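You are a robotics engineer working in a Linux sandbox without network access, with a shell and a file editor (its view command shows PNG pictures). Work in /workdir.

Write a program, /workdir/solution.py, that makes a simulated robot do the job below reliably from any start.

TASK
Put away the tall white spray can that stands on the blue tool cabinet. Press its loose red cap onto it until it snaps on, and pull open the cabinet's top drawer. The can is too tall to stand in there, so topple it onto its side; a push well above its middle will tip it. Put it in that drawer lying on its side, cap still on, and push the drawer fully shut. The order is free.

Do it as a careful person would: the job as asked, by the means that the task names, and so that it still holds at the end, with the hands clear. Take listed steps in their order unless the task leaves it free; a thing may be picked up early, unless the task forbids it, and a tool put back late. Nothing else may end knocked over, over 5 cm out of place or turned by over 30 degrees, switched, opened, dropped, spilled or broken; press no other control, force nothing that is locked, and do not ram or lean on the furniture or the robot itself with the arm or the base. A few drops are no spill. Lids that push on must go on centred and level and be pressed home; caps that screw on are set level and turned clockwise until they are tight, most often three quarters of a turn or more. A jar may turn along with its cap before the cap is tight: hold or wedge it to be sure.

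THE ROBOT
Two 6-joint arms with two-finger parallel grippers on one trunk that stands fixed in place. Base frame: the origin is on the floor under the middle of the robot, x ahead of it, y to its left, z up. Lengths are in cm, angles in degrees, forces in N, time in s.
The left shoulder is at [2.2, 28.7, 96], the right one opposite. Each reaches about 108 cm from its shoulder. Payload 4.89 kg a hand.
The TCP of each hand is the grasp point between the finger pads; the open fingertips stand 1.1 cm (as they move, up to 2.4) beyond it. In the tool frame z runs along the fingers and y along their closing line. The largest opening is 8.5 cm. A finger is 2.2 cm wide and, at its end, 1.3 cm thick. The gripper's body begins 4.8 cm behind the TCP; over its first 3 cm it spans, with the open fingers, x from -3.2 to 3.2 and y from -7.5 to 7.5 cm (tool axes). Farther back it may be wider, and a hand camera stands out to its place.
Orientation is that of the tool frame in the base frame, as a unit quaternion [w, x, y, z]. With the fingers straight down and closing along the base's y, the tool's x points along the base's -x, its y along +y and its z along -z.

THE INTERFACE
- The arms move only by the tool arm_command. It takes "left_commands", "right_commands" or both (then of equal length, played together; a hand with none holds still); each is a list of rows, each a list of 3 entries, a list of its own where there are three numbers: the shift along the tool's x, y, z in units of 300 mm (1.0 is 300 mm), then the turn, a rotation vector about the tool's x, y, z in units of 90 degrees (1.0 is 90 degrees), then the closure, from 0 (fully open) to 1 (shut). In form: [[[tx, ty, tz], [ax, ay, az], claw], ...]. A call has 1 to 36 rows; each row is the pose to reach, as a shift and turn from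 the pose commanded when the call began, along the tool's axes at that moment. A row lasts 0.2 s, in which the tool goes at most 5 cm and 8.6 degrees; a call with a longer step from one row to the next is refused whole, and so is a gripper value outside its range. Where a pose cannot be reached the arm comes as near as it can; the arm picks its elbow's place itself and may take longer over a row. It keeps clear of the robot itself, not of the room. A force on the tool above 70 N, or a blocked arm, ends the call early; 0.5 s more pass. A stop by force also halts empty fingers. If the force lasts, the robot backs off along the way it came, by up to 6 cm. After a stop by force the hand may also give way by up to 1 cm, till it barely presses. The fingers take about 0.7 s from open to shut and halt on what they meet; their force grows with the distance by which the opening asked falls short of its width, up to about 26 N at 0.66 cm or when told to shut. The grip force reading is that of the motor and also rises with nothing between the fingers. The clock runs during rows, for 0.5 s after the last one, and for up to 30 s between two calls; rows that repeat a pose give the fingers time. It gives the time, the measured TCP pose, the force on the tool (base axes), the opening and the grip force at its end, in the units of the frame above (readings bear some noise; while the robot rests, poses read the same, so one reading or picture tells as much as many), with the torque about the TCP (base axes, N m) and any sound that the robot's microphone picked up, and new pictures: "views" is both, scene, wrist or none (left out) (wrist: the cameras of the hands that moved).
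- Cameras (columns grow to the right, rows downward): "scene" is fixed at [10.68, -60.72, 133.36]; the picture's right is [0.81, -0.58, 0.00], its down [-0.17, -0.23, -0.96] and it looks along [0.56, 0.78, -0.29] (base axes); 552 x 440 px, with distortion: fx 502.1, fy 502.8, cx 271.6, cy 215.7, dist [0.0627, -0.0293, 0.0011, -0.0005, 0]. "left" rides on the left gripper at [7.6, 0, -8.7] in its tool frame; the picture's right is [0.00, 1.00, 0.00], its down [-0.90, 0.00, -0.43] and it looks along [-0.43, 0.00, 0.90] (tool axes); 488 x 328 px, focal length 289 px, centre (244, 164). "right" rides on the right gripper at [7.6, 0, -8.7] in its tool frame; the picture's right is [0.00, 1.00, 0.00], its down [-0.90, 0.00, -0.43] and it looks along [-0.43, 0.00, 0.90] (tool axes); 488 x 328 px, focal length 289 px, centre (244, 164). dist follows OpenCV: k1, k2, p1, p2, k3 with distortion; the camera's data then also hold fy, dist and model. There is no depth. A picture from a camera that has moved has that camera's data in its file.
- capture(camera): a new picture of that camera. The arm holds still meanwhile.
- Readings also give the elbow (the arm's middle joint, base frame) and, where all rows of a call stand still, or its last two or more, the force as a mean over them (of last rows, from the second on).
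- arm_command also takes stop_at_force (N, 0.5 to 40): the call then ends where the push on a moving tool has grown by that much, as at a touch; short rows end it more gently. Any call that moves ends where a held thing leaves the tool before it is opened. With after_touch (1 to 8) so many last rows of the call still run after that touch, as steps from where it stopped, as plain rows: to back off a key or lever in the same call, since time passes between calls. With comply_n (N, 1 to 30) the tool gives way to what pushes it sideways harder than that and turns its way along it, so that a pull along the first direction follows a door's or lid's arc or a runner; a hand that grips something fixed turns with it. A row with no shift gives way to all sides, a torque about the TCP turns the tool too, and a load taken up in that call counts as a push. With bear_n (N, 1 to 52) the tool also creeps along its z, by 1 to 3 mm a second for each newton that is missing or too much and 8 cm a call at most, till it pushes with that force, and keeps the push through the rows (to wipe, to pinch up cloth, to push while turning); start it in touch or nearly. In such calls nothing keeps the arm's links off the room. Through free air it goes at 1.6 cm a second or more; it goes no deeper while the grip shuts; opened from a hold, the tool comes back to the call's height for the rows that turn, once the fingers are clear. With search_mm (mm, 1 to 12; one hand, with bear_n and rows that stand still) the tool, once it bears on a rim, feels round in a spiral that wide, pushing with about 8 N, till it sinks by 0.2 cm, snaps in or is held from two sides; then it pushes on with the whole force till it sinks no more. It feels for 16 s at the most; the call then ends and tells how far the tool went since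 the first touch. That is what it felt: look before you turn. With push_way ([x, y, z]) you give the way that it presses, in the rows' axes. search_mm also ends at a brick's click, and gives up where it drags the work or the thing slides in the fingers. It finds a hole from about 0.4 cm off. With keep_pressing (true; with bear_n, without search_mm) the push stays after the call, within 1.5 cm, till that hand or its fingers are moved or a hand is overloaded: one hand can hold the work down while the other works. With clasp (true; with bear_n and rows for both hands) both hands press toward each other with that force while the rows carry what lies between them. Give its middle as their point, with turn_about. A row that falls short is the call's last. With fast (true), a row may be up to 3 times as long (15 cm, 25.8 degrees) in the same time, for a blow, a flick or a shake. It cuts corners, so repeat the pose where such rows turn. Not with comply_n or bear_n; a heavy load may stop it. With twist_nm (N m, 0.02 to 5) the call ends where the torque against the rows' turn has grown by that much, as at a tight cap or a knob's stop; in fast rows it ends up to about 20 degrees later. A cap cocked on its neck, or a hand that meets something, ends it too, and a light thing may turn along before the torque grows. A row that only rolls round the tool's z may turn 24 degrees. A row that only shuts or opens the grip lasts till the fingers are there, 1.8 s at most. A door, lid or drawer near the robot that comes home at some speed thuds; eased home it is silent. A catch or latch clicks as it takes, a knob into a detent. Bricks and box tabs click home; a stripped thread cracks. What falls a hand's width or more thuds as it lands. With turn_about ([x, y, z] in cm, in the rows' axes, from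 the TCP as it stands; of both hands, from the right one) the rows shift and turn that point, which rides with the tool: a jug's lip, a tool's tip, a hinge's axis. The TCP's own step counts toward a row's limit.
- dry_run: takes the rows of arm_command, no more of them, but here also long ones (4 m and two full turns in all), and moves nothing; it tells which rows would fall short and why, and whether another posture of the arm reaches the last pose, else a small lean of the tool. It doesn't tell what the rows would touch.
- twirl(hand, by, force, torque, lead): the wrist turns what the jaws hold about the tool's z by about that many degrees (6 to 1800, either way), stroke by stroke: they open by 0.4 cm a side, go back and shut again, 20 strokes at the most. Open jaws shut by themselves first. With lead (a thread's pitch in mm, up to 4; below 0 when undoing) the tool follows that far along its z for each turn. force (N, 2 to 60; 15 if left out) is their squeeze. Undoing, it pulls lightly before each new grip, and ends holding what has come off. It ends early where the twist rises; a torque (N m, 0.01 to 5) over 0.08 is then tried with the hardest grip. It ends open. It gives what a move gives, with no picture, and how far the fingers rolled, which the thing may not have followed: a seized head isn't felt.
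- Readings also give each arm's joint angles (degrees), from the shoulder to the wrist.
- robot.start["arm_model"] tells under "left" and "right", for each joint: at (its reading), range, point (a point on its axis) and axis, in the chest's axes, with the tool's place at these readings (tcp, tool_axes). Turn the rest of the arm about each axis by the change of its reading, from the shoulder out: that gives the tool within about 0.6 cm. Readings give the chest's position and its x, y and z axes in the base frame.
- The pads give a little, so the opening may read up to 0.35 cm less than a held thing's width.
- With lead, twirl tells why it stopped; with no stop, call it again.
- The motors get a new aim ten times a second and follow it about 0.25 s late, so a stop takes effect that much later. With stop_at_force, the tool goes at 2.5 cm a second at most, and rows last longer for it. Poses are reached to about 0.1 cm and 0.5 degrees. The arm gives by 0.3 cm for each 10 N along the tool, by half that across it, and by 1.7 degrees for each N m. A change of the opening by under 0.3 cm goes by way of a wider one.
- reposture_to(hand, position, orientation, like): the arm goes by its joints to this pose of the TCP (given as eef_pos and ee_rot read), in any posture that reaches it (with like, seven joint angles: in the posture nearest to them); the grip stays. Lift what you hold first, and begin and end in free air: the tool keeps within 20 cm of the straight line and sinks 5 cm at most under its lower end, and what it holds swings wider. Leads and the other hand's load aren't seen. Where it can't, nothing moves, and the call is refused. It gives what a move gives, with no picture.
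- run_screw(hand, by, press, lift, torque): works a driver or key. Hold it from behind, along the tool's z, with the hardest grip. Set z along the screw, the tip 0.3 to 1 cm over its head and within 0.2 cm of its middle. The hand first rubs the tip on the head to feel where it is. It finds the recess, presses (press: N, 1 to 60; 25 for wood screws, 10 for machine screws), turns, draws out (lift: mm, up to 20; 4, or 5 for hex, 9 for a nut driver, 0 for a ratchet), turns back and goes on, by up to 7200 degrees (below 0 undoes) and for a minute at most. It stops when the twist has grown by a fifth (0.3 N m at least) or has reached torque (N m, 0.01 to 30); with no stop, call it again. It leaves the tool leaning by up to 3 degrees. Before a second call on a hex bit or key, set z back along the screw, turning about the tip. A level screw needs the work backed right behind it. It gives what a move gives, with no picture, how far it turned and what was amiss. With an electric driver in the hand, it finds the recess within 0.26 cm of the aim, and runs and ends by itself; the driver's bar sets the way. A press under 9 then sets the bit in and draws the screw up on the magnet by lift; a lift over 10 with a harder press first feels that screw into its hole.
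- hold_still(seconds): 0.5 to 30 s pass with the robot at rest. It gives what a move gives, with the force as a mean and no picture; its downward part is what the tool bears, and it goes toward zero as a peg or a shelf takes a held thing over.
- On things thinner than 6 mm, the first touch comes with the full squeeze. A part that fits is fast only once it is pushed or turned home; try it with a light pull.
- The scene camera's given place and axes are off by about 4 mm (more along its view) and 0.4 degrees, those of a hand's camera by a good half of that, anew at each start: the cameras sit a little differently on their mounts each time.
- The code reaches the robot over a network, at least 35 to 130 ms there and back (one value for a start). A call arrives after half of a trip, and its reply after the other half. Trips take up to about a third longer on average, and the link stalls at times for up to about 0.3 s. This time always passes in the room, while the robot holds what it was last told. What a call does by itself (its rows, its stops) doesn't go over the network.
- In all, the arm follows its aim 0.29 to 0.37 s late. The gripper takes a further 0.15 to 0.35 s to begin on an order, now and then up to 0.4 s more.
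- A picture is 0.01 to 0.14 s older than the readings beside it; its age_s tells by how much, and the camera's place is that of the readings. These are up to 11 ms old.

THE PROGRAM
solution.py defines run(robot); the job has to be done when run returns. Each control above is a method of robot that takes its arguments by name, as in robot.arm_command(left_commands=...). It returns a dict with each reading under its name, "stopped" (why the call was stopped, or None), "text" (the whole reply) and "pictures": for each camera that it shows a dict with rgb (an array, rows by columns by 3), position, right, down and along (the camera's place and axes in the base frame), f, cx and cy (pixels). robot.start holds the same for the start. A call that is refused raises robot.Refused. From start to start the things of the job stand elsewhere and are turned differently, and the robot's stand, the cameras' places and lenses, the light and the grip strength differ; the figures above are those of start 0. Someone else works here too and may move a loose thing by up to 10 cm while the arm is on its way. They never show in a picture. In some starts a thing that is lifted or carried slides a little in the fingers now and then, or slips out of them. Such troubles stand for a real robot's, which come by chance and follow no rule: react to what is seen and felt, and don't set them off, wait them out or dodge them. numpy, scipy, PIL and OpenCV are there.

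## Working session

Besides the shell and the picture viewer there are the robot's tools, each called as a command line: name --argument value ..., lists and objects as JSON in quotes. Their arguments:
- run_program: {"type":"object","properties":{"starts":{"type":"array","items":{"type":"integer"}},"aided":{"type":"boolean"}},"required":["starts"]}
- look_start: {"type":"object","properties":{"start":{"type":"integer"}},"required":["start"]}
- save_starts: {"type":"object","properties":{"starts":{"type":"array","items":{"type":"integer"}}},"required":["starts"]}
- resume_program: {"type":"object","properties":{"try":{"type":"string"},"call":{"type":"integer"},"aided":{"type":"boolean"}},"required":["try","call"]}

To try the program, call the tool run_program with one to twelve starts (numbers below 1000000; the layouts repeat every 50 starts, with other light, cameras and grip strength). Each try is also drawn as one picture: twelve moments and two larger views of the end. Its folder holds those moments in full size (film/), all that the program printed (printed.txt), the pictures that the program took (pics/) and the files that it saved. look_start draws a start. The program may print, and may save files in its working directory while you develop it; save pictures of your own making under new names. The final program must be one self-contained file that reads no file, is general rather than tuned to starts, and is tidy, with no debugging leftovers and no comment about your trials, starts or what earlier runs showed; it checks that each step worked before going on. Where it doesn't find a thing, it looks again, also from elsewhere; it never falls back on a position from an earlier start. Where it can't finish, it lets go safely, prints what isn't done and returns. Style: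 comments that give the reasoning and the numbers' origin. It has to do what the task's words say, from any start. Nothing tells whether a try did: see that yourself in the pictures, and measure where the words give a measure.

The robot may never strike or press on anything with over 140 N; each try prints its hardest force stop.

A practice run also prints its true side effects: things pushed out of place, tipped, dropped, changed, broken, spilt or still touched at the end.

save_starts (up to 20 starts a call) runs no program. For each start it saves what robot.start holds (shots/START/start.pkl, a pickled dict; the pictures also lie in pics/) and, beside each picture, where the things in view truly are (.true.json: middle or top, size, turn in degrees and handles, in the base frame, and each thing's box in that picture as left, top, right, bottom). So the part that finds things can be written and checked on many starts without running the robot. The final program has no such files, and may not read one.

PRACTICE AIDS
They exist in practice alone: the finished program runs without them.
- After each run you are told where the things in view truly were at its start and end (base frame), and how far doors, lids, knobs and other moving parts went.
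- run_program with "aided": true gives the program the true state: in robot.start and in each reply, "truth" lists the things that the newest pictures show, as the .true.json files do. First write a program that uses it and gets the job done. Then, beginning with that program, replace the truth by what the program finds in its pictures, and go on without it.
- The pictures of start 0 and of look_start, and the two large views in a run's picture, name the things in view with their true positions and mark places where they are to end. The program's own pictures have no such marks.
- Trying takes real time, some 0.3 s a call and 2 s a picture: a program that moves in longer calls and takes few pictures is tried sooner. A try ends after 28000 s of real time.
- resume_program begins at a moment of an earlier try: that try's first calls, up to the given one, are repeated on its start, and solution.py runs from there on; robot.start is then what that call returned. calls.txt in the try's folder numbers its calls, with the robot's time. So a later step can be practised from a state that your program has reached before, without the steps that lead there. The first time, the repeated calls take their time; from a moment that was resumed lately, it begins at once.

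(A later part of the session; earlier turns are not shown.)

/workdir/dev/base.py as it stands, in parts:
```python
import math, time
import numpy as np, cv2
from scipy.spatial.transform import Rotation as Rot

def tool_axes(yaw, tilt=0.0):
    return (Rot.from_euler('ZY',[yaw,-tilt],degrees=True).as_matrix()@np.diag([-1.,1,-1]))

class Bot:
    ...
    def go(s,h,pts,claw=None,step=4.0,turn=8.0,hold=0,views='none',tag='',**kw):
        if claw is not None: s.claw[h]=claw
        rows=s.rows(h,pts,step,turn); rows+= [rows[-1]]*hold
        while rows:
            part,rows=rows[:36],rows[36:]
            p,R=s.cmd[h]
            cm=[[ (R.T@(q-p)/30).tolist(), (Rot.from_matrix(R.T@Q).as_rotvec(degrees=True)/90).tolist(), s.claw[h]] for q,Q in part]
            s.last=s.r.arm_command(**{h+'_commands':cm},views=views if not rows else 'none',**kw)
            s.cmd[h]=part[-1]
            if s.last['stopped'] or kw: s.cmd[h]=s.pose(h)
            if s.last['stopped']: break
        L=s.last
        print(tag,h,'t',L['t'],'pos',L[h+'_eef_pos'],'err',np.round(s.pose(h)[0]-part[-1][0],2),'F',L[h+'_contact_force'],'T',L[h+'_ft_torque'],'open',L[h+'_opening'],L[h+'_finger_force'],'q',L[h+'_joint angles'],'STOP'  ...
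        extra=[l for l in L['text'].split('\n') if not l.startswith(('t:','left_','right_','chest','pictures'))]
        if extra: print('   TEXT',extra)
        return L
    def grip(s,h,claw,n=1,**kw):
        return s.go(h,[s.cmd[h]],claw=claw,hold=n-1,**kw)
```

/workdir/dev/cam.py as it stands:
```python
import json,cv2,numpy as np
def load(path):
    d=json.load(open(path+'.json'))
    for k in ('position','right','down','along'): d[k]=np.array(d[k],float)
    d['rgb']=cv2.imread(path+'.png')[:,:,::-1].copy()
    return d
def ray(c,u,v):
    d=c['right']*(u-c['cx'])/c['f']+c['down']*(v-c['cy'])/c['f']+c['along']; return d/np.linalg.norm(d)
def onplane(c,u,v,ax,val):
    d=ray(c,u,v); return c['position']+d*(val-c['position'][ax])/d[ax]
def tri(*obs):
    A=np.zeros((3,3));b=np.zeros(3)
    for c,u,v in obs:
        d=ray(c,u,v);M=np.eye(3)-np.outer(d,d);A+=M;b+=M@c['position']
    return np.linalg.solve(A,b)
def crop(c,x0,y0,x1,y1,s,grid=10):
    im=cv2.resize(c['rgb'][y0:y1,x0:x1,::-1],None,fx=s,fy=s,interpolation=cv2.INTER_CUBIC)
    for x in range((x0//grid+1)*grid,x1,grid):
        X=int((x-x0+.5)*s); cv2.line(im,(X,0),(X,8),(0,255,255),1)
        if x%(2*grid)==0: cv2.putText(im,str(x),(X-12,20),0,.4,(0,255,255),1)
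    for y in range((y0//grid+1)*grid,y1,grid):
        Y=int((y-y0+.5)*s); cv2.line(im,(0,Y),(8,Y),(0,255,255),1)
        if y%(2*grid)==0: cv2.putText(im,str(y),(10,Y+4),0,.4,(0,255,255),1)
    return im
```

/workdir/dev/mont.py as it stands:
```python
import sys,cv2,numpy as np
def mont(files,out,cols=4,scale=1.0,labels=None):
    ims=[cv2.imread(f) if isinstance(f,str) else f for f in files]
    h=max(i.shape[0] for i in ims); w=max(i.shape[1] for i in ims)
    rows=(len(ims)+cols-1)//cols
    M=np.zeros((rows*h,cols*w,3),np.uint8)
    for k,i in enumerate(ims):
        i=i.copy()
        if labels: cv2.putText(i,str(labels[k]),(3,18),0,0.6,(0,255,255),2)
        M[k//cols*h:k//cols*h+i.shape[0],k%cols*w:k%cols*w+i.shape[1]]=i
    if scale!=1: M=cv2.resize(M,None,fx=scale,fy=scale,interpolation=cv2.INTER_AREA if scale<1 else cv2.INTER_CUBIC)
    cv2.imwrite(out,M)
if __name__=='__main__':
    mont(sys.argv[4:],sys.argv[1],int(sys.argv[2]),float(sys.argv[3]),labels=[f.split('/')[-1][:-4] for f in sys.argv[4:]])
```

View /workdir/dev/m1.png

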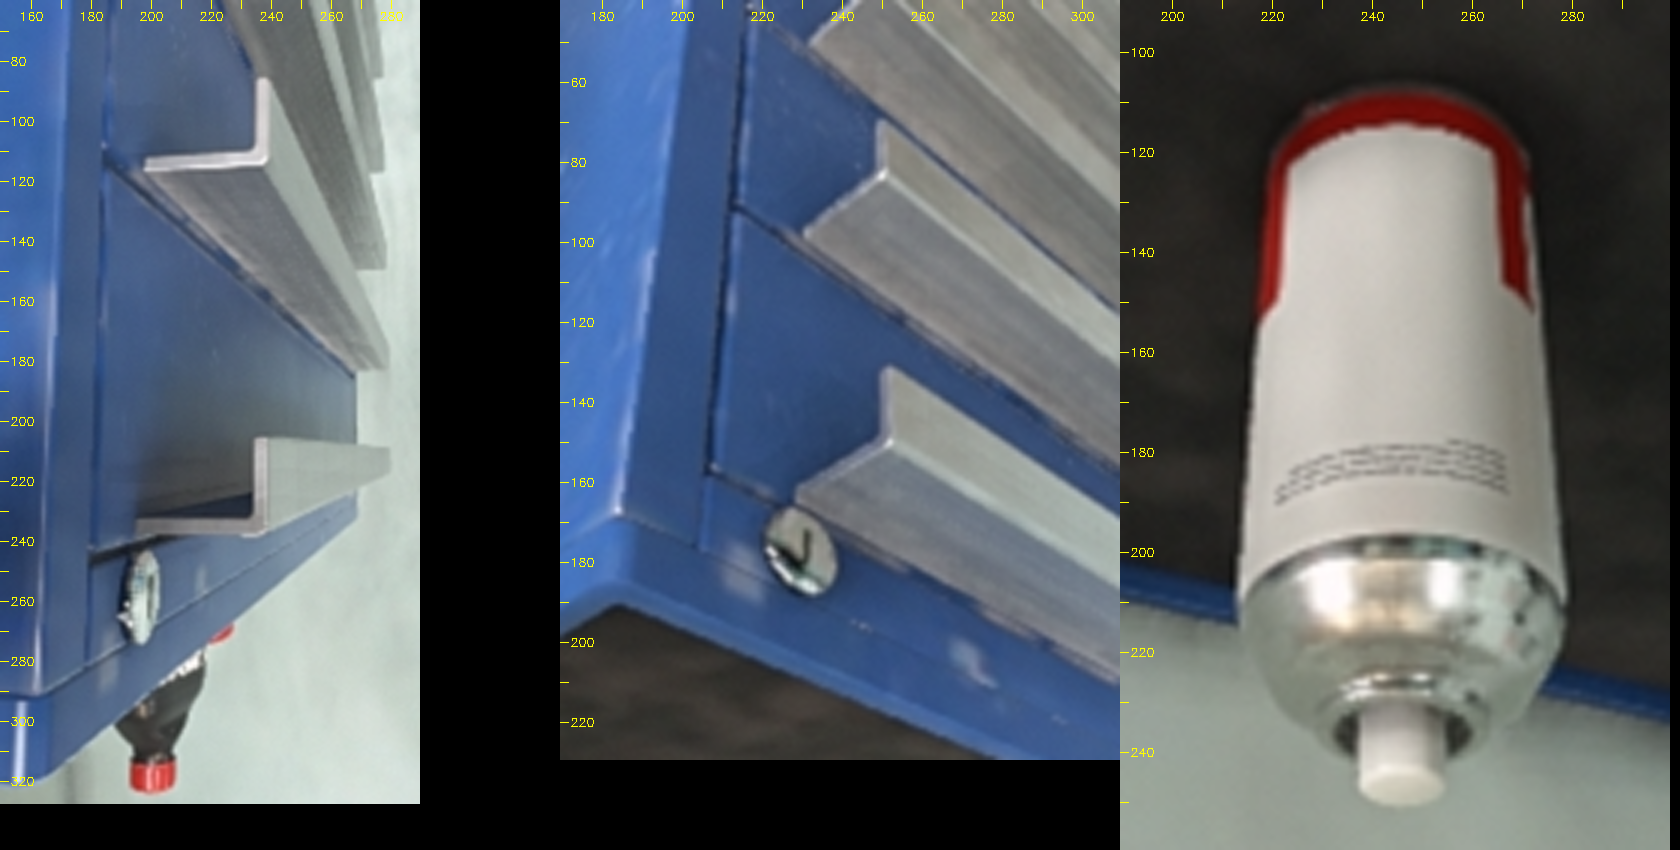

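```bash
cd /workdir; python3 -c "
import sys; sys.path.insert(0,'dev')
from cam import *; from mont import mont
np.set_printoptions(precision=2,suppress=True)
P='runs/004_start0/pics/'
a=load(P+'014_right');b=load(P+'012_right');c=load(P+'006_right')
print('lip bottom',tri((a,238,205.5),(b,252,131)))
print('outer corner',tri((a,237,237.5),(b,252,150.5)))
print('root',tri((a,195,237),(b,229,164.5)))
print('2nd corner',tri((a,238,114.5),(b,251,83.5)))
print('drawer top corner',tri((a,179,243),(b,207,156)))
print('drawer bottom corner',tri((a,184,113),(b,213,91)))
print('top corner',tri((a,160,320),(b,184,190)))
for p in [(234,205.5),(238,205.5),(234,232),(238,237.5),(195,232.5),(195,237)]: print(p,onplane(a,*p,1,-32.6))
r=load(P+'001_right');l=load(P+'002_left')
mont([crop(r,80,60,488,300,3,20),crop(l,0,60,408,300,3,20)],'dev/m1.png',1)
"
```

```text
lip bottom [ 55.1  -32.22  90.26]
outer corner [ 55.19 -32.18  92.56]
root [ 58.38 -32.17  92.58]
2nd corner [ 55.13 -32.17  83.26]
drawer top corner [ 58.57 -34.78  92.75]
drawer bottom corner [ 58.5  -34.8   83.84]
top corner [ 58.91 -36.51  96.93]
(234, 205.5) [ 55.38 -32.6   90.3 ]
(238, 205.5) [ 55.08 -32.6   90.3 ]
(234, 232) [ 55.37 -32.6   92.18]
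(238, 237.5) [ 55.08 -32.6   92.55]
(195, 232.5) [ 58.28 -32.6   92.25]
(195, 237) [ 58.27 -32.6   92.57]
```

View /workdir/dev/m1.png

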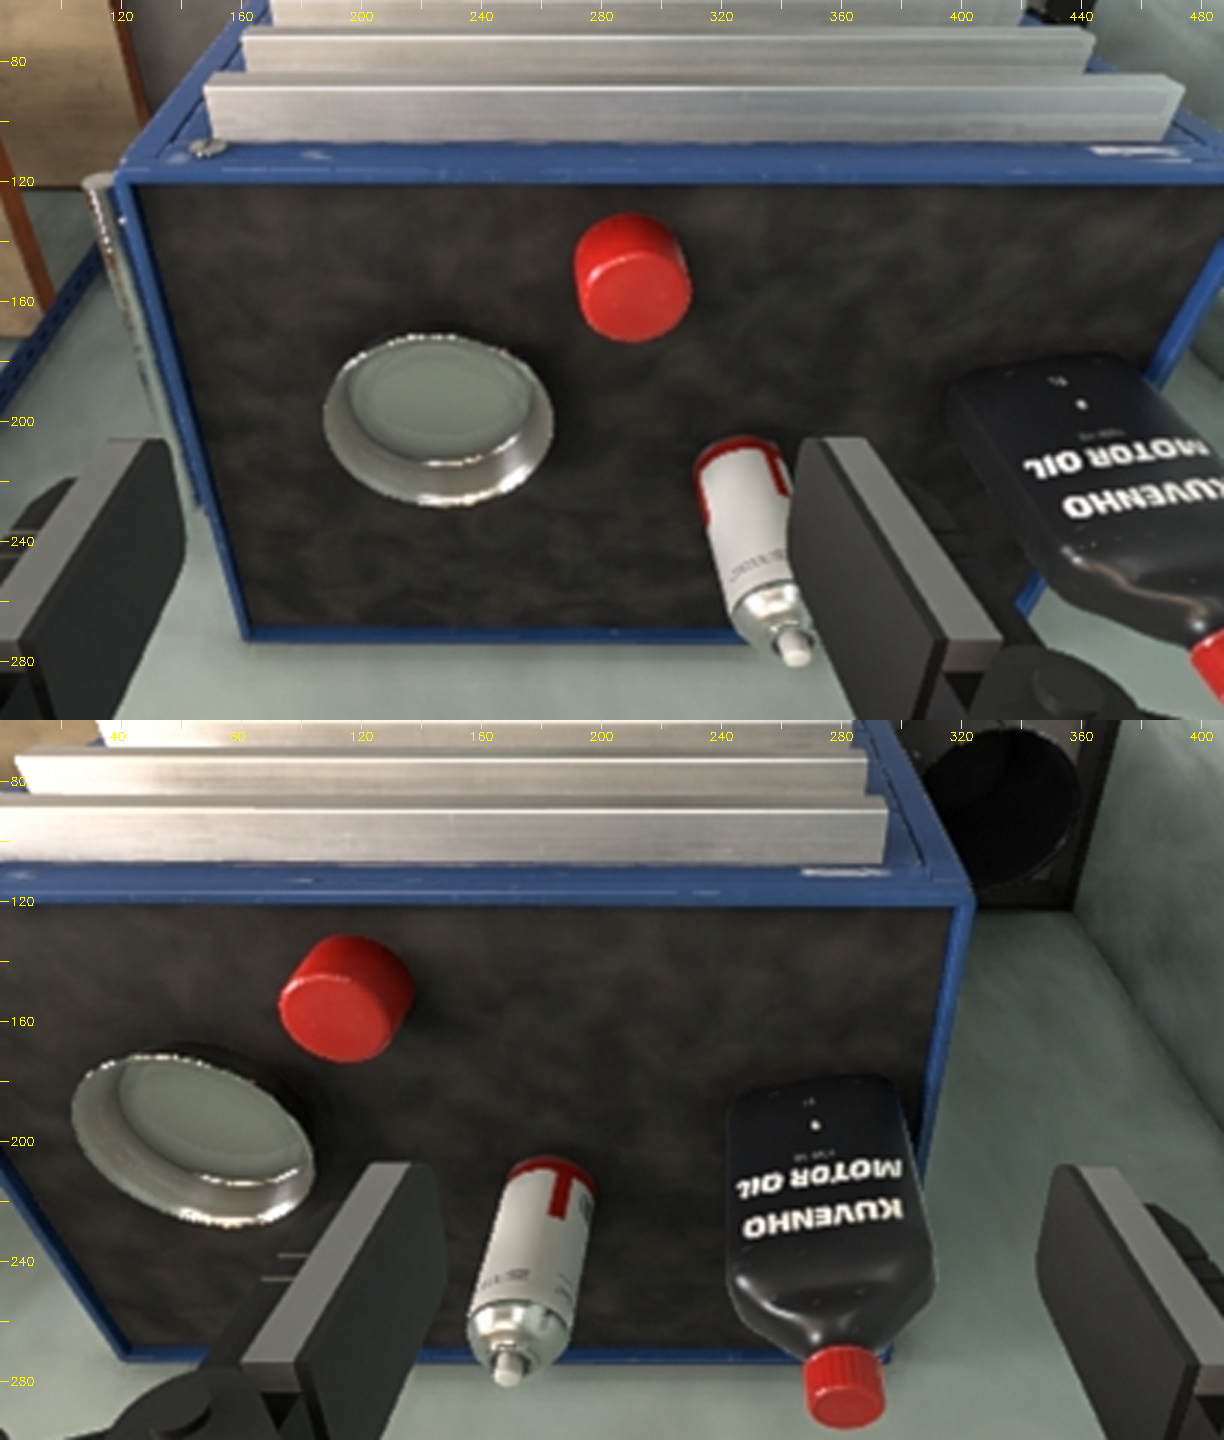

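```bash
cd /workdir; python3 -c "
import sys; sys.path.insert(0,'dev')
from cam import *; from mont import mont
np.set_printoptions(precision=2,suppress=True)
P='runs/004_start0/pics/'
r=load(P+'001_right');l=load(P+'002_left');c=load(P+'006_right')
print('FR inner',onplane(r,123,120.5,2,96.9),'BR inner',onplane(r,163,268.5,2,96),'BR outer',onplane(r,160.5,273,2,96.9), tri((r,160.5,273),(l,40,273)))
print('FL inner',onplane(l,317.5,121.5,2,96.0),onplane(l,317.5,121.5,2,96.9),'FL outer',onplane(l,324,120,2,96.9),'BL',onplane(l,296.5,273.5,2,96.9))
print('handle ends',onplane(r,147.5,89,2,92.55),onplane(l,295,89.5,2,92.55))
print('nozzle',tri((r,345,278),(l,168.5,278.5),(c,245.5,246.5)))
print('bottle cap',onplane(l,281.5,287,2,118.6))
# can profile: near side in the middle column
cen=np.array([83.2,3.4])
def z_at(v,rad):
    d=ray(c,245,v);p=c['position'];h=np.hypot(*d[:2]);D=np.linalg.norm(cen-p[:2]);return p[2]+d[2]/h*(D-rad)
for v in (107,114,196,199): print(v,z_at(v,3.3))
print('cup',z_at(226,1.5),'noz top',z_at(246.5,0), 'wid',(277.5-213.5)/289.4*np.dot(np.array([83.2,3.4,107.8])-c['position'],c['along']))
"
```

```text
FR inner [ 58.93 -36.18  96.9 ] BR inner [102.67 -36.41  96.  ] BR outer [103.33 -36.96  96.9 ] [104.29 -37.27  96.28]
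FL inner [59.57 30.04 96.  ] [59.11 29.78 96.9 ] FL outer [58.82 30.87 96.9 ] BL [103.54  30.86  96.9 ]
handle ends [ 54.88 -32.33  92.55] [54.99 26.06 92.55]
nozzle [ 83.18   3.3  111.62]
bottle cap [ 74.56  22.39 118.6 ]
107 95.97368429755429
114 97.2238796042308
196 108.4411001081403
199 108.76046407940228
cup 110.48213835861102 noz top 111.76766186311873 wid 6.418312536281964
```

```bash
cd /workdir; cat > dev/e2.py <<'E'
def tr(L):
    for t in L.get('truth',[]) if not isinstance(L.get('truth'),dict) else L['truth'].get('things',[]):
        if 'bottle' in t['name'] or t.get('size',[0])[0]==4.0: continue
        print('      TRUE',{k:v for k,v in t.items() if k in('name','centre','tilt','yaw','size','now','foot_top_z')})
def run(robot):
    b=Bot(robot); tr(robot.start)
    R=tool_axes(0,0)
    b.go('left',[((30,40,130),R)])
    cap=np.array([60.0,-15.8]);can=np.array([63.0,-1.9])
    tr(b.go('right',[((*cap,112),R)],views='wrist'))
    b.go('right',[((*cap,99.3),R)],step=3,views='wrist')
    tr(b.grip('right',1.0,views='wrist'))
    b.go('right',[((*cap,119),R),((*can,119),R)],views='wrist')
    b.go('right',[((*can,114),R)],views='both')
    for z in np.arange(113,111.0,-0.25):
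        L=b.go('right',[((*can,z),R)],hold=2)
        if L['right_contact_force'][2]>45: break
    tr(robot.capture(camera='scene'))
    tr(b.grip('right',0.0,views='both'))
    tr(b.go('right',[((*can,122),R)],views='both'))
E
sed -i "s/if not l.startswith(('t:','left_','right_','chest','pictures'))/if not l.startswith(('t:','left','right','chest','pictures'))/" dev/base.py
cat dev/base.py dev/e2.py > solution.py
```

```text
(no output)
```

run_program --starts '[2]' --aided true

```text
start 2: the program ran to its end; ended at 26 s after 17 calls; force stops 0; side effects: none; picture: runs/005_start2/film.png
truly, at the start (base frame, cm): penetrating oil can middle [63.0, -1.9, 104.1], turned -166.0 degrees; top tool cabinet drawer middle [66.5, -3.0, 87.2], slid to 0.0 (shut 0.0, open 37.5); lid middle [70.4, 13.2, 117.5], turned -78.0 degrees; lid middle [60.0, -15.8, 98.3], turned 90.0 degrees; motor oil bottle middle [70.4, 13.2, 107.1], turned -78.0 degrees
truly, at the end (base frame, cm): penetrating oil can middle [63.1, -1.9, 104.1], turned -166.0 degrees; top tool cabinet drawer middle [66.5, -3.0, 87.2], slid to 0.0 (shut 0.0, open 37.5); lid middle [63.1, -1.9, 111.3], turned 90.0 degrees; lid middle [70.4, 13.2, 117.5], turned -78.0 degrees; motor oil bottle middle [70.4, 13.2, 107.1], turned -78.0 degrees; steel parts dish middle [70.4, -27.8, 98.1], turned -90.0 degrees; second tool cabinet drawer middle [66.5, -3.0, 77.9], slid to 0.0 (shut 0.0, open 37.5)
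truly, parts that move: top tool cabinet drawer slides from 0 (shut) to 375 (open) mm: 0 at the start, 0 to 0 on the way, 0 at the end; second tool cabinet drawer slides from 0 (shut) to 375 (open) mm: 0 at the start, 0 to 0 on the way, 0 at the end; third tool cabinet drawer slides from 0 (shut) to 375 (open) mm: 0 at the start, 0 to 0 on the way, 0 at the end; fourth tool cabinet drawer slides from 0 (shut) to 375 (open) mm: 0 at the start, 0 to 0 on the way, 0 at the end
1  1.14] F [-2.9, -0.6, 20.8] T [-0.06, 0.11, 0.0] open 6.59 42.8 q [24.0, 26.7, 0.0, 59.6, 86.7, 89.9, 24.0]  
      TRUE {'name': 'penetrating oil can', 'centre': [63.1, -1.9, 104.1], 'size': [6.6, 6.6, 16.2], 'yaw': -166.0, 'tilt': 0, 'foot_top_z': [96.0, 112.1]}
      TRUE {'name': 'top tool cabinet drawer', 'centre': [66.5, -3.0, 87.2], 'now': 0.0}
      TRUE {'name': 'lid', 'centre': [63.1, -1.9, 111.3], 'size': [6.6, 6.6, 4.6], 'yaw': 90.0, 'tilt': 0, 'foot_top_z': [109.0, 113.6]}
      TRUE {'name': 'steel parts dish', 'centre': [70.4, -27.8, 98.1], 'size': [15.0, 14.6, 4.2], 'yaw': -90.0, 'tilt': 0, 'foot_top_z': [96.0, 100.2]}
      TRUE {'name': 'second tool cabinet drawer', 'centre': [66.5, -3.0, 77.9], 'now': 0.0}
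      TRUE {'name': 'third tool cabinet drawer', 'centre': [66.5, -3.0, 68.5], 'now': 0.0}
 right t 24.3 pos [62.95, -1.91, 112.4] err [-0.05 -0.01  1.15] F [-0.2, -0.1, 0.2] T [0.01, 0.01, 0.0] open 8.53 0.0 q [24.0, 26.6, 0.0, 59.7, 86.8, 90.0, 24.0]  
      TRUE {'name': 'penetrating oil can', 'centre': [63.1, -1.9, 104.1], 'size': [6.6, 6.6, 16.2], 'yaw': -166.0, 'tilt': 0, 'foot_top_z': [96.0, 112.1]}
      TRUE {'name': 'top tool cabinet drawer', 'centre': [66.5, -3.0, 87.2], 'now': 0.0}
      TRUE {'name': 'lid', 'centre': [63.1, -1.9, 111.3], 'size': [6.6, 6.6, 4.6], 'yaw': 90.0, 'tilt': 0, 'foot_top_z': [109.0, 113.6]}
      TRUE {'name': 'steel parts dish', 'centre': [70.4, -27.8, 98.1], 'size': [15.0, 14.6, 4.2], 'yaw': -90.0, 'tilt': 0, 'foot_top_z': [96.0, 100.2]}
      TRUE {'name': 'second tool cabinet drawer', 'centre': [66.5, -3.0, 77.9], 'now': 0.0}
      TRUE {'name': 'third tool cabinet drawer', 'centre': [66.5, -3.0, 68.5], 'now': 0.0}
 right t 25.6 pos [63.07, -1.91, 121.85] err [ 0.07 -0.01 -0.15] F [1.3, -0.2, -1.0] T [-0.01, 0.02, 0.01] open 8.53 0.0 q [24.0, 30.5, 0.0, 39.4, 69.9, 90.0, 24.0]  
      TRUE {'name': 'penetrating oil can', 'centre': [63.1, -1.9, 104.1], 'size': [6.6, 6.6, 16.2], 'yaw': -166.0, 'tilt': 0, 'foot_top_z': [96.0, 112.1]}
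      TRUE {'name': 'top tool cabinet drawer', 'centre': [66.5, -3.0, 87.2], 'now': 0.0}
      TRUE {'name': 'lid', 'centre': [63.1, -1.9, 111.3], 'size': [6.6, 6.6, 4.6], 'yaw': 90.0, 'tilt': 0, 'foot_top_z': [109.0, 113.6]}
      TRUE {'name': 'steel parts dish', 'centre': [70.4, -27.8, 98.1], 'size': [15.0, 14.6, 4.2], 'yaw': -90.0, 'tilt': 0, 'foot_top_z': [96.0, 100.2]}
      TRUE {'name': 'second tool cabinet drawer', 'centre': [66.5, -3.0, 77.9], 'now': 0.0}
```

```bash
cd /workdir; D=$(ls -d runs/*start2 | tail -1); sed 's/ q \[[^]]*\]//' $D/printed.txt | cut -c1-220; python3 dev/mont.py dev/m1.png 4 0.85 $(ls $D/pics/*.png | tail -n +4)
```

```text
      TRUE {'name': 'penetrating oil can', 'centre': [63.0, -1.9, 104.1], 'size': [6.6, 6.6, 16.2], 'yaw': -166.0, 'tilt': 0, 'foot_top_z': [96.0, 112.1]}
      TRUE {'name': 'top tool cabinet drawer', 'centre': [66.5, -3.0, 87.2], 'now': 0.0}
      TRUE {'name': 'lid', 'centre': [60.0, -15.8, 98.3], 'size': [6.6, 6.6, 4.6], 'yaw': 90.0, 'tilt': 0, 'foot_top_z': [96.0, 100.5]}
 left t 2.3 pos [29.86, 40.09, 129.88] err [-0.14  0.09 -0.12] F [-0.9, -0.6, 0.1] T [0.0, -0.01, 0.0] open 8.52 0.1  
 right t 4.6 pos [59.97, -15.73, 112.05] err [-0.03  0.07  0.05] F [-0.4, 0.1, 0.0] T [-0.02, 0.03, 0.01] open 8.51 0.0  
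      TRUE {'name': 'penetrating oil can', 'centre': [63.0, -1.9, 104.1], 'size': [6.6, 6.6, 16.2], 'yaw': -166.0, 'tilt': 0, 'foot_top_z': [96.0, 112.1]}
      TRUE {'name': 'top tool cabinet drawer', 'centre': [66.5, -3.0, 87.2], 'now': 0.0}
      TRUE {'name': 'lid', 'centre': [60.0, -15.8, 98.3], 'size': [6.6, 6.6, 4.6], 'yaw': 90.0, 'tilt': 0, 'foot_top_z': [96.0, 100.5]}
      TRUE {'name': 'steel parts dish', 'centre': [70.4, -27.8, 98.1], 'size': [15.0, 14.6, 4.2], 'yaw': -90.0, 'tilt': 0, 'foot_top_z': [96.0, 100.2]}
      TRUE {'name': 'second tool cabinet drawer', 'centre': [66.5, -3.0, 77.9], 'now': 0.0}
 right t 6.3 pos [59.83, -15.78, 99.41] err [-0.17  0.02  0.11] F [0.1, 0.0, 1.0] T [-0.01, -0.04, 0.01] open 8.51 0.1  
 right t 8.4 pos [59.83, -15.77, 99.39] err [-0.17  0.03  0.09] F [0.3, 0.3, 0.5] T [0.02, -0.01, -0.03] open 6.59 42.5  
      TRUE {'name': 'penetrating oil can', 'centre': [63.0, -1.9, 104.1], 'size': [6.6, 6.6, 16.2], 'yaw': -166.0, 'tilt': 0, 'foot_top_z': [96.0, 112.1]}
      TRUE {'name': 'top tool cabinet drawer', 'centre': [66.5, -3.0, 87.2], 'now': 0.0}
      TRUE {'name': 'lid', 'centre': [60.0, -15.8, 98.3], 'size': [6.6, 6.6, 4.6], 'yaw': 90.0, 'tilt': 0, 'foot_top_z': [96.0, 100.6]}
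      TRUE {'name': 'steel parts dish', 'centre': [70.4, -27.8, 98.1], 'size': [15.0, 14.6, 4.2], 'yaw': -90.0, 'tilt': 0, 'foot_top_z': [96.0, 100.2]}
      TRUE {'name': 'second tool cabinet drawer', 'centre': [66.5, -3.0, 77.9], 'now': 0.0}
      TRUE {'name': 'third tool cabinet drawer', 'centre': [66.5, -3.0, 68.5], 'now': 0.0}
      TRUE {'name': 'fourth tool cabinet drawer', 'centre': [66.5, -3.0, 59.2], 'now': 0.0}
 right t 10.9 pos [62.98, -1.86, 118.98] err [-0.02  0.04 -0.02] F [0.5, 0.7, 0.2] T [-0.01, 0.04, 0.01] open 6.59 42.8  
 right t 12.1 pos [63.12, -1.92, 114.05] err [ 0.12 -0.02  0.05] F [0.1, -0.3, 0.5] T [0.0, 0.04, -0.02] open 6.59 42.5  
 right t 13.4 pos [63.08, -1.89, 112.96] err [ 0.08  0.01 -0.04] F [0.3, -0.4, -1.3] T [0.01, 0.01, -0.05] open 6.59 42.7  
 right t 14.7 pos [63.06, -1.88, 112.84] err [0.06 0.02 0.09] F [0.0, -0.3, -0.6] T [0.0, 0.0, -0.01] open 6.59 43.0  
 right t 16.0 pos [63.06, -1.87, 112.6] err [0.06 0.03 0.1 ] F [0.1, 0.1, 0.5] T [0.0, 0.0, -0.01] open 6.59 42.5  
 right t 17.3 pos [62.98, -1.91, 112.53] err [-0.02 -0.01  0.28] F [-1.3, 0.6, 6.7] T [-0.02, 0.03, 0.0] open 6.59 42.4  
 right t 18.6 pos [62.97, -1.91, 112.52] err [-0.03 -0.01  0.52] F [0.5, 0.0, 9.4] T [-0.06, 0.02, -0.01] open 6.59 42.3  
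 right t 19.9 pos [62.93, -1.92, 112.4] err [-0.07 -0.02  0.65] F [0.0, 2.2, 11.8] T [-0.03, 0.03, -0.03] open 6.59 41.9  
   TEXT ['heard: snap']
 right t 21.1 pos [62.93, -1.91, 112.4] err [-0.07 -0.01  0.9 ] F [0.6, -0.4, 17.5] T [-0.07, 0.09, -0.01] open 6.59 42.2  
 right t 22.4 pos [62.95, -1.91, 112.39] err [-0.05 -0.01  1.14] F [-2.9, -0.6, 20.8] T [-0.06, 0.11, 0.0] open 6.59 42.8  
      TRUE {'name': 'penetrating oil can', 'centre': [63.1, -1.9, 104.1], 'size': [6.6, 6.6, 16.2], 'yaw': -166.0, 'tilt': 0, 'foot_top_z': [96.0, 112.1]}
      TRUE {'name': 'top tool cabinet drawer', 'centre': [66.5, -3.0, 87.2], 'now': 0.0}
      TRUE {'name': 'lid', 'centre': [63.1, -1.9, 111.3], 'size': [6.6, 6.6, 4.6], 'yaw': 90.0, 'tilt': 0, 'foot_top_z': [109.0, 113.6]}
      TRUE {'name': 'steel parts dish', 'centre': [70.4, -27.8, 98.1], 'size': [15.0, 14.6, 4.2], 'yaw': -90.0, 'tilt': 0, 'foot_top_z': [96.0, 100.2]}
      TRUE {'name': 'second tool cabinet drawer', 'centre': [66.5, -3.0, 77.9], 'now': 0.0}
      TRUE {'name': 'third tool cabinet drawer', 'centre': [66.5, -3.0, 68.5], 'now': 0.0}
 right t 24.3 pos [62.95, -1.91, 112.4] err [-0.05 -0.01  1.15] F [-0.2, -0.1, 0.2] T [0.01, 0.01, 0.0] open 8.53 0.0  
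      TRUE {'name': 'penetrating oil can', 'centre': [63.1, -1.9, 104.1], 'size': [6.6, 6.6, 16.2], 'yaw': -166.0, 'tilt': 0, 'foot_top_z': [96.0, 112.1]}
      TRUE {'name': 'top tool cabinet drawer', 'centre': [66.5, -3.0, 87.2], 'now': 0.0}
      TRUE {'name': 'lid', 'centre': [63.1, -1.9, 111.3], 'size': [6.6, 6.6, 4.6], 'yaw': 90.0, 'tilt': 0, 'foot_top_z': [109.0, 113.6]}
      TRUE {'name': 'steel parts dish', 'centre': [70.4, -27.8, 98.1], 'size': [15.0, 14.6, 4.2], 'yaw': -90.0, 'tilt': 0, 'foot_top_z': [96.0, 100.2]}
      TRUE {'name': 'second tool cabinet drawer', 'centre': [66.5, -3.0, 77.9], 'now': 0.0}
      TRUE {'name': 'third tool cabinet drawer', 'centre': [66.5, -3.0, 68.5], 'now': 0.0}
 right t 25.6 pos [63.07, -1.91, 121.85] err [ 0.07 -0.01 -0.15] F [1.3, -0.2, -1.0] T [-0.01, 0.02, 0.01] open 8.53 0.0  
      TRUE {'name': 'penetrating oil can', 'centre': [63.1, -1.9, 104.1], 'size': [6.6, 6.6, 16.2], 'yaw': -166.0, 'tilt': 0, 'foot_top_z': [96.0, 112.1]}
      TRUE {'name': 'top tool cabinet drawer', 'centre': [66.5, -3.0, 87.2], 'now': 0.0}
      TRUE {'name': 'lid', 'centre': [63.1, -1.9, 111.3], 'size': [6.6, 6.6, 4.6], 'yaw': 90.0, 'tilt': 0, 'foot_top_z': [109.0, 113.6]}
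      TRUE {'name': 'steel parts dish', 'centre': [70.4, -27.8, 98.1], 'size': [15.0, 14.6, 4.2], 'yaw': -90.0, 'tilt': 0, 'foot_top_z': [96.0, 100.2]}
      TRUE {'name': 'second tool cabinet drawer', 'centre': [66.5, -3.0, 77.9], 'now': 0.0}
```

View /workdir/dev/m1.png

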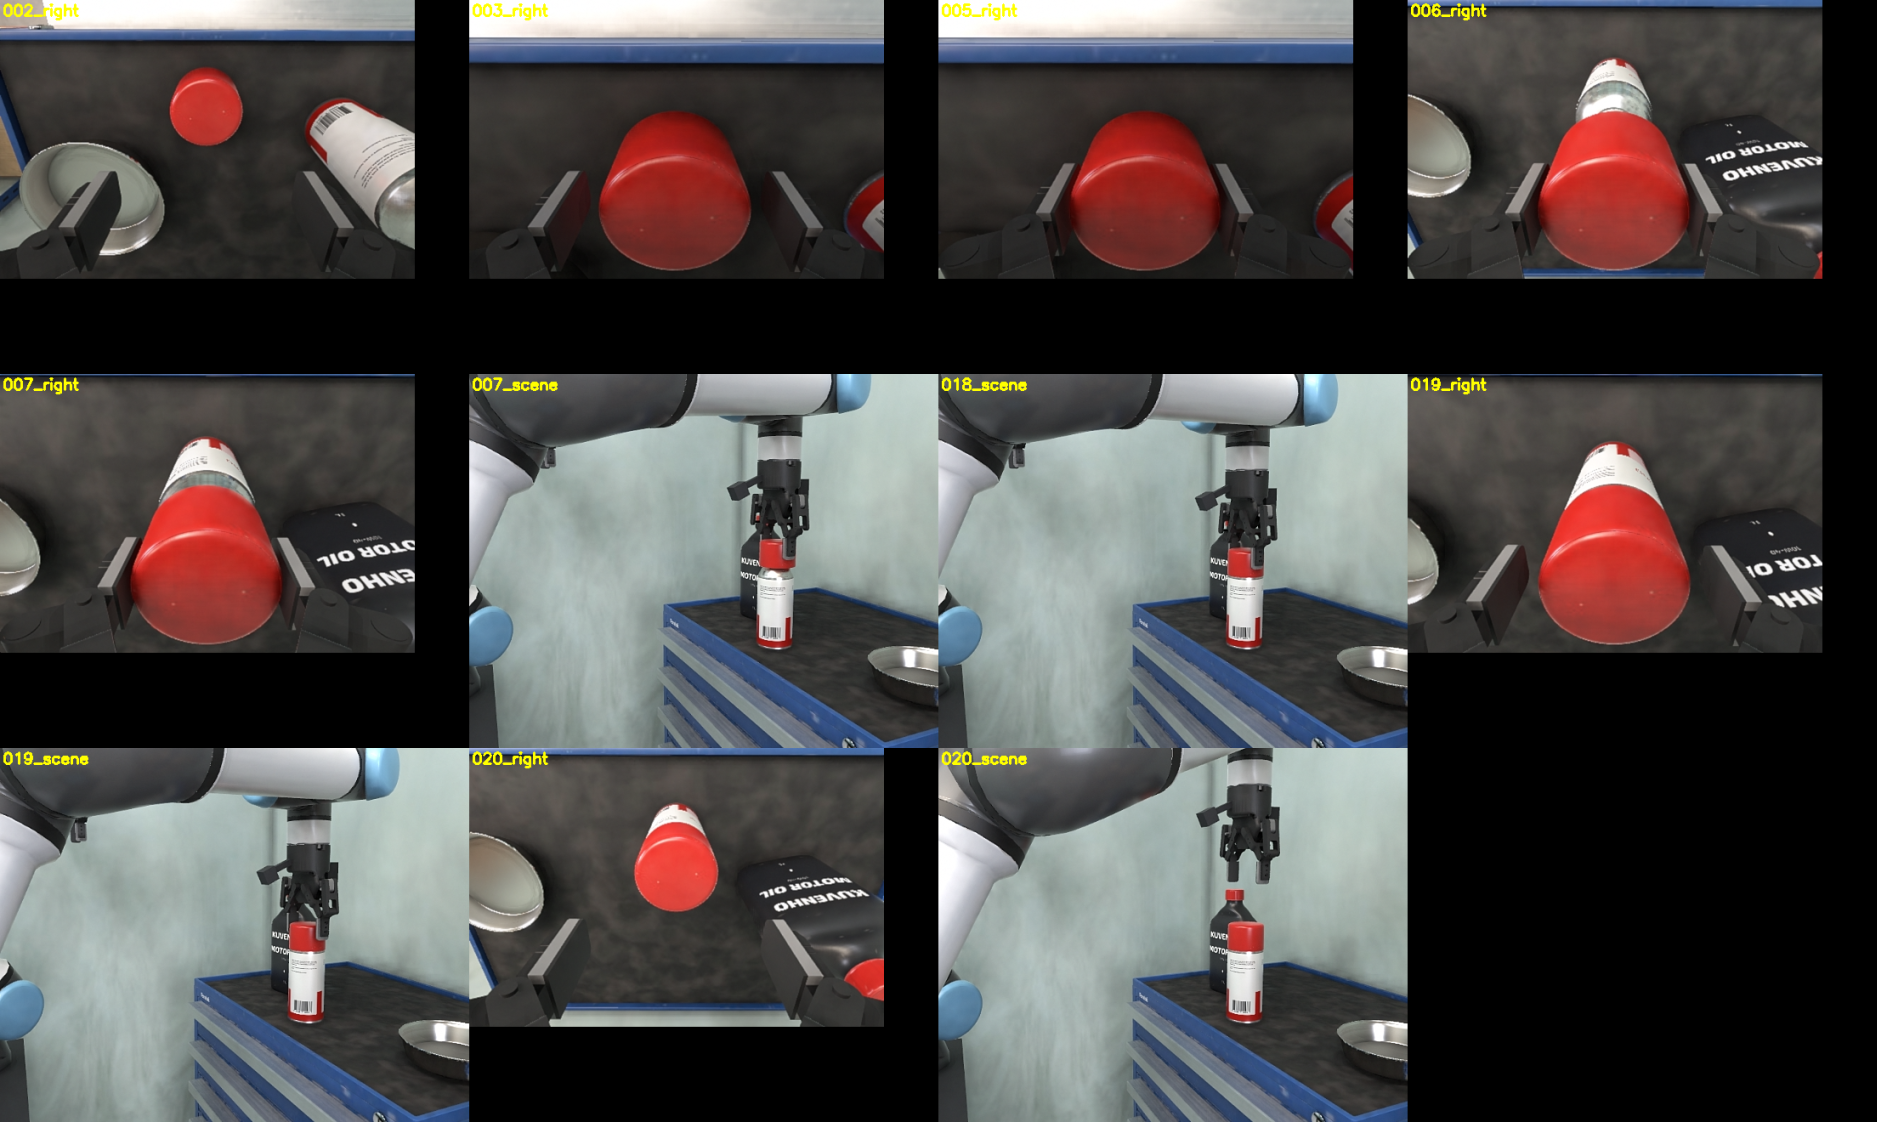

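```bash
cd /workdir; python3 - <<'E'
s=open('dev/base.py').read()
s=s.replace("import math, time","import math, time\n_LOG=open('log.txt','w')\ndef log(*a):\n    print(*a,file=_LOG,flush=True)\n").replace("print(tag","log(tag").replace("print('   TEXT","log('   TEXT")
s+='''
def tr(L):
    for t in L.get('truth',[]):
        if 'can' in t['name'] or t.get('size',[0])[0]==6.6: log('      TRUE',t['name'][-3:],t['centre'],'tilt',t['tilt'],'yaw',t['yaw'],t['foot_top_z'])
        elif t['name'].startswith('top') and t['now']: log('      TRUE drawer',t['now'])
        elif not any(k in t['name'] for k in ('drawer','lid','bottle','dish')): log('      TRUE',t)
'''
open('dev/base.py','w').write(s)
E
cat > dev/e3.py <<'E'
def run(robot):
    b=Bot(robot)
    R=tool_axes(0,0)
    can=np.array([63.1,-1.9])
    b.go('right',[((56.5,-1.9,122),R)],claw=0.7)
    b.go('right',[((56.5,-1.9,112.5),R)],views='wrist')
    for x in (60,62,64,66,67,68):
        tr(b.go('right',[((x,-1.9,112.5),R)],step=0.5,views='wrist'))
    tr(b.go('right',[((66,-1.9,122),R)],views='both',claw=0))
    robot.hold_still(seconds=3)
    tr(robot.capture(camera='right'))
    # drawer: level hand, jaws closing vertically
    def level(yaw,pitch=0):
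        return tool_axes(yaw,90-pitch)@Rot.from_euler('z',90,degrees=True).as_matrix()
    b.go('right',[((40,-15,115),tool_axes(0,0))],claw=0.4)
    for s in (1,-1):
      for yaw in (0,20,40):
        H=tool_axes(yaw,90)@Rot.from_euler('z',90*s,degrees=True).as_matrix()
        p,R0=b.cmd['right']
        pts=[((42,-15,100),H),((45,-12,91.2),H),((51.5,-10,91.2),H),((29,-10,91.2),H)]
        cm=[[ (R0.T@(np.array(q)-p)/30).tolist(), (Rot.from_matrix(R0.T@Q).as_rotvec(degrees=True)/90).tolist(), 0.4] for q,Q in pts]
        o=robot.dry_run(right_commands=cm); log(s,yaw,o['text'][:500], list(o.keys()))
E
cat dev/base.py dev/e3.py > solution.py
cat > dev/show.sh <<'E'
#!/bin/bash
D=$(ls -d runs/* | tail -1); echo $D; sed 's/ q \[[^]]*\]//' $D/log.txt | cut -c1-${W:-200}; python3 dev/mont.py dev/m1.png ${C:-4} ${S:-0.7} $(ls $D/pics/*.png | grep -v /000_)
E
chmod +x dev/show.sh
```

```text
(no output)
```

resume_program --try "runs/005_start2" --call 17 --aided true

```text
start 2: the program ran to its end; ended at 46 s after 18 calls; force stops 0; side effects: none; picture: runs/006_start2/film.png
truly, at the start (base frame, cm): penetrating oil can middle [63.0, -1.9, 104.1], turned -166.0 degrees; top tool cabinet drawer middle [66.5, -3.0, 87.2], slid to 0.0 (shut 0.0, open 37.5); lid middle [70.4, 13.2, 117.5], turned -78.0 degrees; lid middle [60.0, -15.8, 98.3], turned 90.0 degrees; motor oil bottle middle [70.4, 13.2, 107.1], turned -78.0 degrees
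truly, at the end (base frame, cm): penetrating oil can middle [72.0, -1.5, 99.3], turned -88.0 degrees; top tool cabinet drawer middle [66.5, -3.0, 87.2], slid to 0.0 (shut 0.0, open 37.5); steel parts dish middle [70.4, -27.8, 98.1], turned -90.0 degrees; lid middle [70.4, 13.2, 117.5], turned -78.0 degrees; motor oil bottle middle [70.4, 13.2, 107.1], turned -78.0 degrees; lid middle [79.2, -1.3, 99.3], turned 92.0 degrees
truly, parts that move: top tool cabinet drawer slides from 0 (shut) to 375 (open) mm: 0 at the start, 0 to 0 on the way, 0 at the end; second tool cabinet drawer slides from 0 (shut) to 375 (open) mm: 0 at the start, 0 to 0 on the way, 0 at the end; third tool cabinet drawer slides from 0 (shut) to 375 (open) mm: 0 at the start, 0 to 0 on the way, 0 at the end; fourth tool cabinet drawer slides from 0 (shut) to 375 (open) mm: 0 at the start, 0 to 0 on the way, 0 at the end
```

```bash
cd /workdir; W=400 dev/show.sh
```

```text
runs/006_start2
 right t 27.2 pos [56.62, -1.92, 122.11] err [ 0.12 -0.02  0.11] F [0.2, -0.1, 0.0] T [-0.01, 0.0, -0.01] open 2.59 0.2  
 right t 28.5 pos [56.62, -1.95, 112.53] err [ 0.12 -0.05  0.03] F [-0.4, 0.3, 0.2] T [-0.02, -0.01, -0.02] open 2.59 0.0  
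 right t 30.6 pos [59.87, -1.94, 112.68] err [-0.13 -0.04  0.18] F [-0.2, -0.4, -0.7] T [0.02, 0.04, 0.03] open 2.59 0.3  
      TRUE can [63.9, -1.9, 104.1] tilt 1 yaw -168.0 [96.0, 112.3]
      TRUE lid [64.0, -2.0, 111.3] tilt 1 yaw 88.0 [109.0, 113.7]
 right t 32.1 pos [61.87, -2.02, 112.64] err [-0.13 -0.12  0.14] F [-1.2, -0.7, 0.4] T [-0.02, 0.04, 0.01] open 2.59 0.2  
      TRUE can [65.1, -2.0, 104.5] tilt 9 yaw -169.0 [95.9, 113.1]
      TRUE lid [66.2, -2.1, 111.6] tilt 9 yaw 87.0 [108.8, 114.4]
 right t 33.6 pos [63.81, -1.98, 112.64] err [-0.19 -0.08  0.14] F [0.3, -0.7, 1.0] T [0.06, 0.01, 0.03] open 2.59 0.1  
      TRUE can [66.3, -1.9, 104.7] tilt 17 yaw -169.0 [95.8, 113.5]
      TRUE lid [68.4, -2.0, 111.6] tilt 17 yaw 87.0 [108.4, 114.7]
 right t 35.3 pos [65.95, -1.96, 112.59] err [-0.05 -0.06  0.09] F [-0.6, 0.4, 0.2] T [-0.02, 0.02, 0.01] open 2.59 0.0  
      TRUE can [73.4, -1.5, 99.9] tilt 86 yaw -113.0 [95.6, 104.2]
      TRUE lid [80.6, -1.2, 100.4] tilt 86 yaw 92.0 [96.6, 104.1]
 right t 36.5 pos [66.9, -1.99, 112.67] err [-0.1  -0.09  0.17] F [0.1, -0.6, 0.3] T [-0.01, -0.02, 0.0] open 2.59 0.1  
      TRUE can [72.0, -1.5, 99.3] tilt 90 yaw -88.0 [95.6, 103.0]
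      TRUE lid [79.2, -1.3, 99.3] tilt 90 yaw 92.0 [95.7, 102.9]
 right t 37.6 pos [67.98, -1.98, 112.6] err [-0.02 -0.08  0.1 ] F [-1.1, 0.4, -0.3] T [0.01, -0.02, 0.01] open 2.59 0.0  
      TRUE can [72.0, -1.5, 99.3] tilt 90 yaw -88.0 [95.6, 103.0]
      TRUE lid [79.2, -1.3, 99.3] tilt 90 yaw 92.0 [95.7, 102.9]
 right t 39.5 pos [66.05, -1.98, 122.13] err [ 0.05 -0.08  0.13] F [-0.2, 0.7, 0.3] T [-0.06, 0.02, 0.04] open 8.53 0.0  
      TRUE can [72.0, -1.5, 99.3] tilt 90 yaw -88.0 [95.6, 103.0]
      TRUE lid [79.2, -1.3, 99.3] tilt 90 yaw 92.0 [95.7, 102.9]
      TRUE can [72.0, -1.5, 99.3] tilt 90 yaw -88.0 [95.6, 103.0]
      TRUE lid [79.2, -1.3, 99.3] tilt 90 yaw 92.0 [95.7, 102.9]
 right t 45.5 pos [39.92, -14.95, 115.03] err [-0.08  0.05  0.03] F [0.1, -0.4, -0.3] T [0.0, -0.04, -0.02] open 5.13 0.1  
1 0 right hand would fall short: row 2, 3, 4 (row 2: the arm would meet the robot's body; short by 5.8 cm and 0.0 degrees; another posture of the arm reaches the last pose) ['stopped', 'text', 'right hand would fall short', 'truth', 'pictures']
1 20 right hand would fall short: row 1, 2, 3, 4 (row 1: the arm would meet the robot's body; short by 4.0 cm and 29.0 degrees; another posture of the arm reaches the last pose) ['stopped', 'text', 'right hand would fall short', 'truth', 'pictures']
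1 40 right hand would fall short: row 1, 2, 3, 4 (row 1: the arm would meet the robot's body; short by 4.2 cm and 27.0 degrees; no clear posture reaches the last pose from here; it does with the tool turned by [0.0, 0.0, -15.0] degrees about the base axes) ['stopped', 'text', 'right hand would fall short', 'truth', 'pictures']
-1 0 right hand would fall short: row 2, 3, 4 (row 2: the arm would meet the robot's body; short by 5.8 cm and 0.0 degrees; another posture of the arm reaches the last pose) ['stopped', 'text', 'right hand would fall short', 'truth', 'pictures']
-1 20 right hand would fall short: row 1, 2, 3, 4 (row 1: joint 4 at its end (1 is at the shoulder); short by 0.8 cm and 7.0 degrees; another posture of the arm reaches the last pose) ['stopped', 'text', 'right hand would fall short', 'truth', 'pictures']
-1 40 right hand would fall short: row 1, 2, 3, 4 (row 1: the arm would meet the robot's body; short by 2.4 cm and 23.0 degrees; no clear posture reaches the last pose from here; it does with the tool turned by [0.0, 0.0, -15.0] degrees about the base axes) ['stopped', 'text', 'right hand would fall short', 'truth', 'pictures']
```

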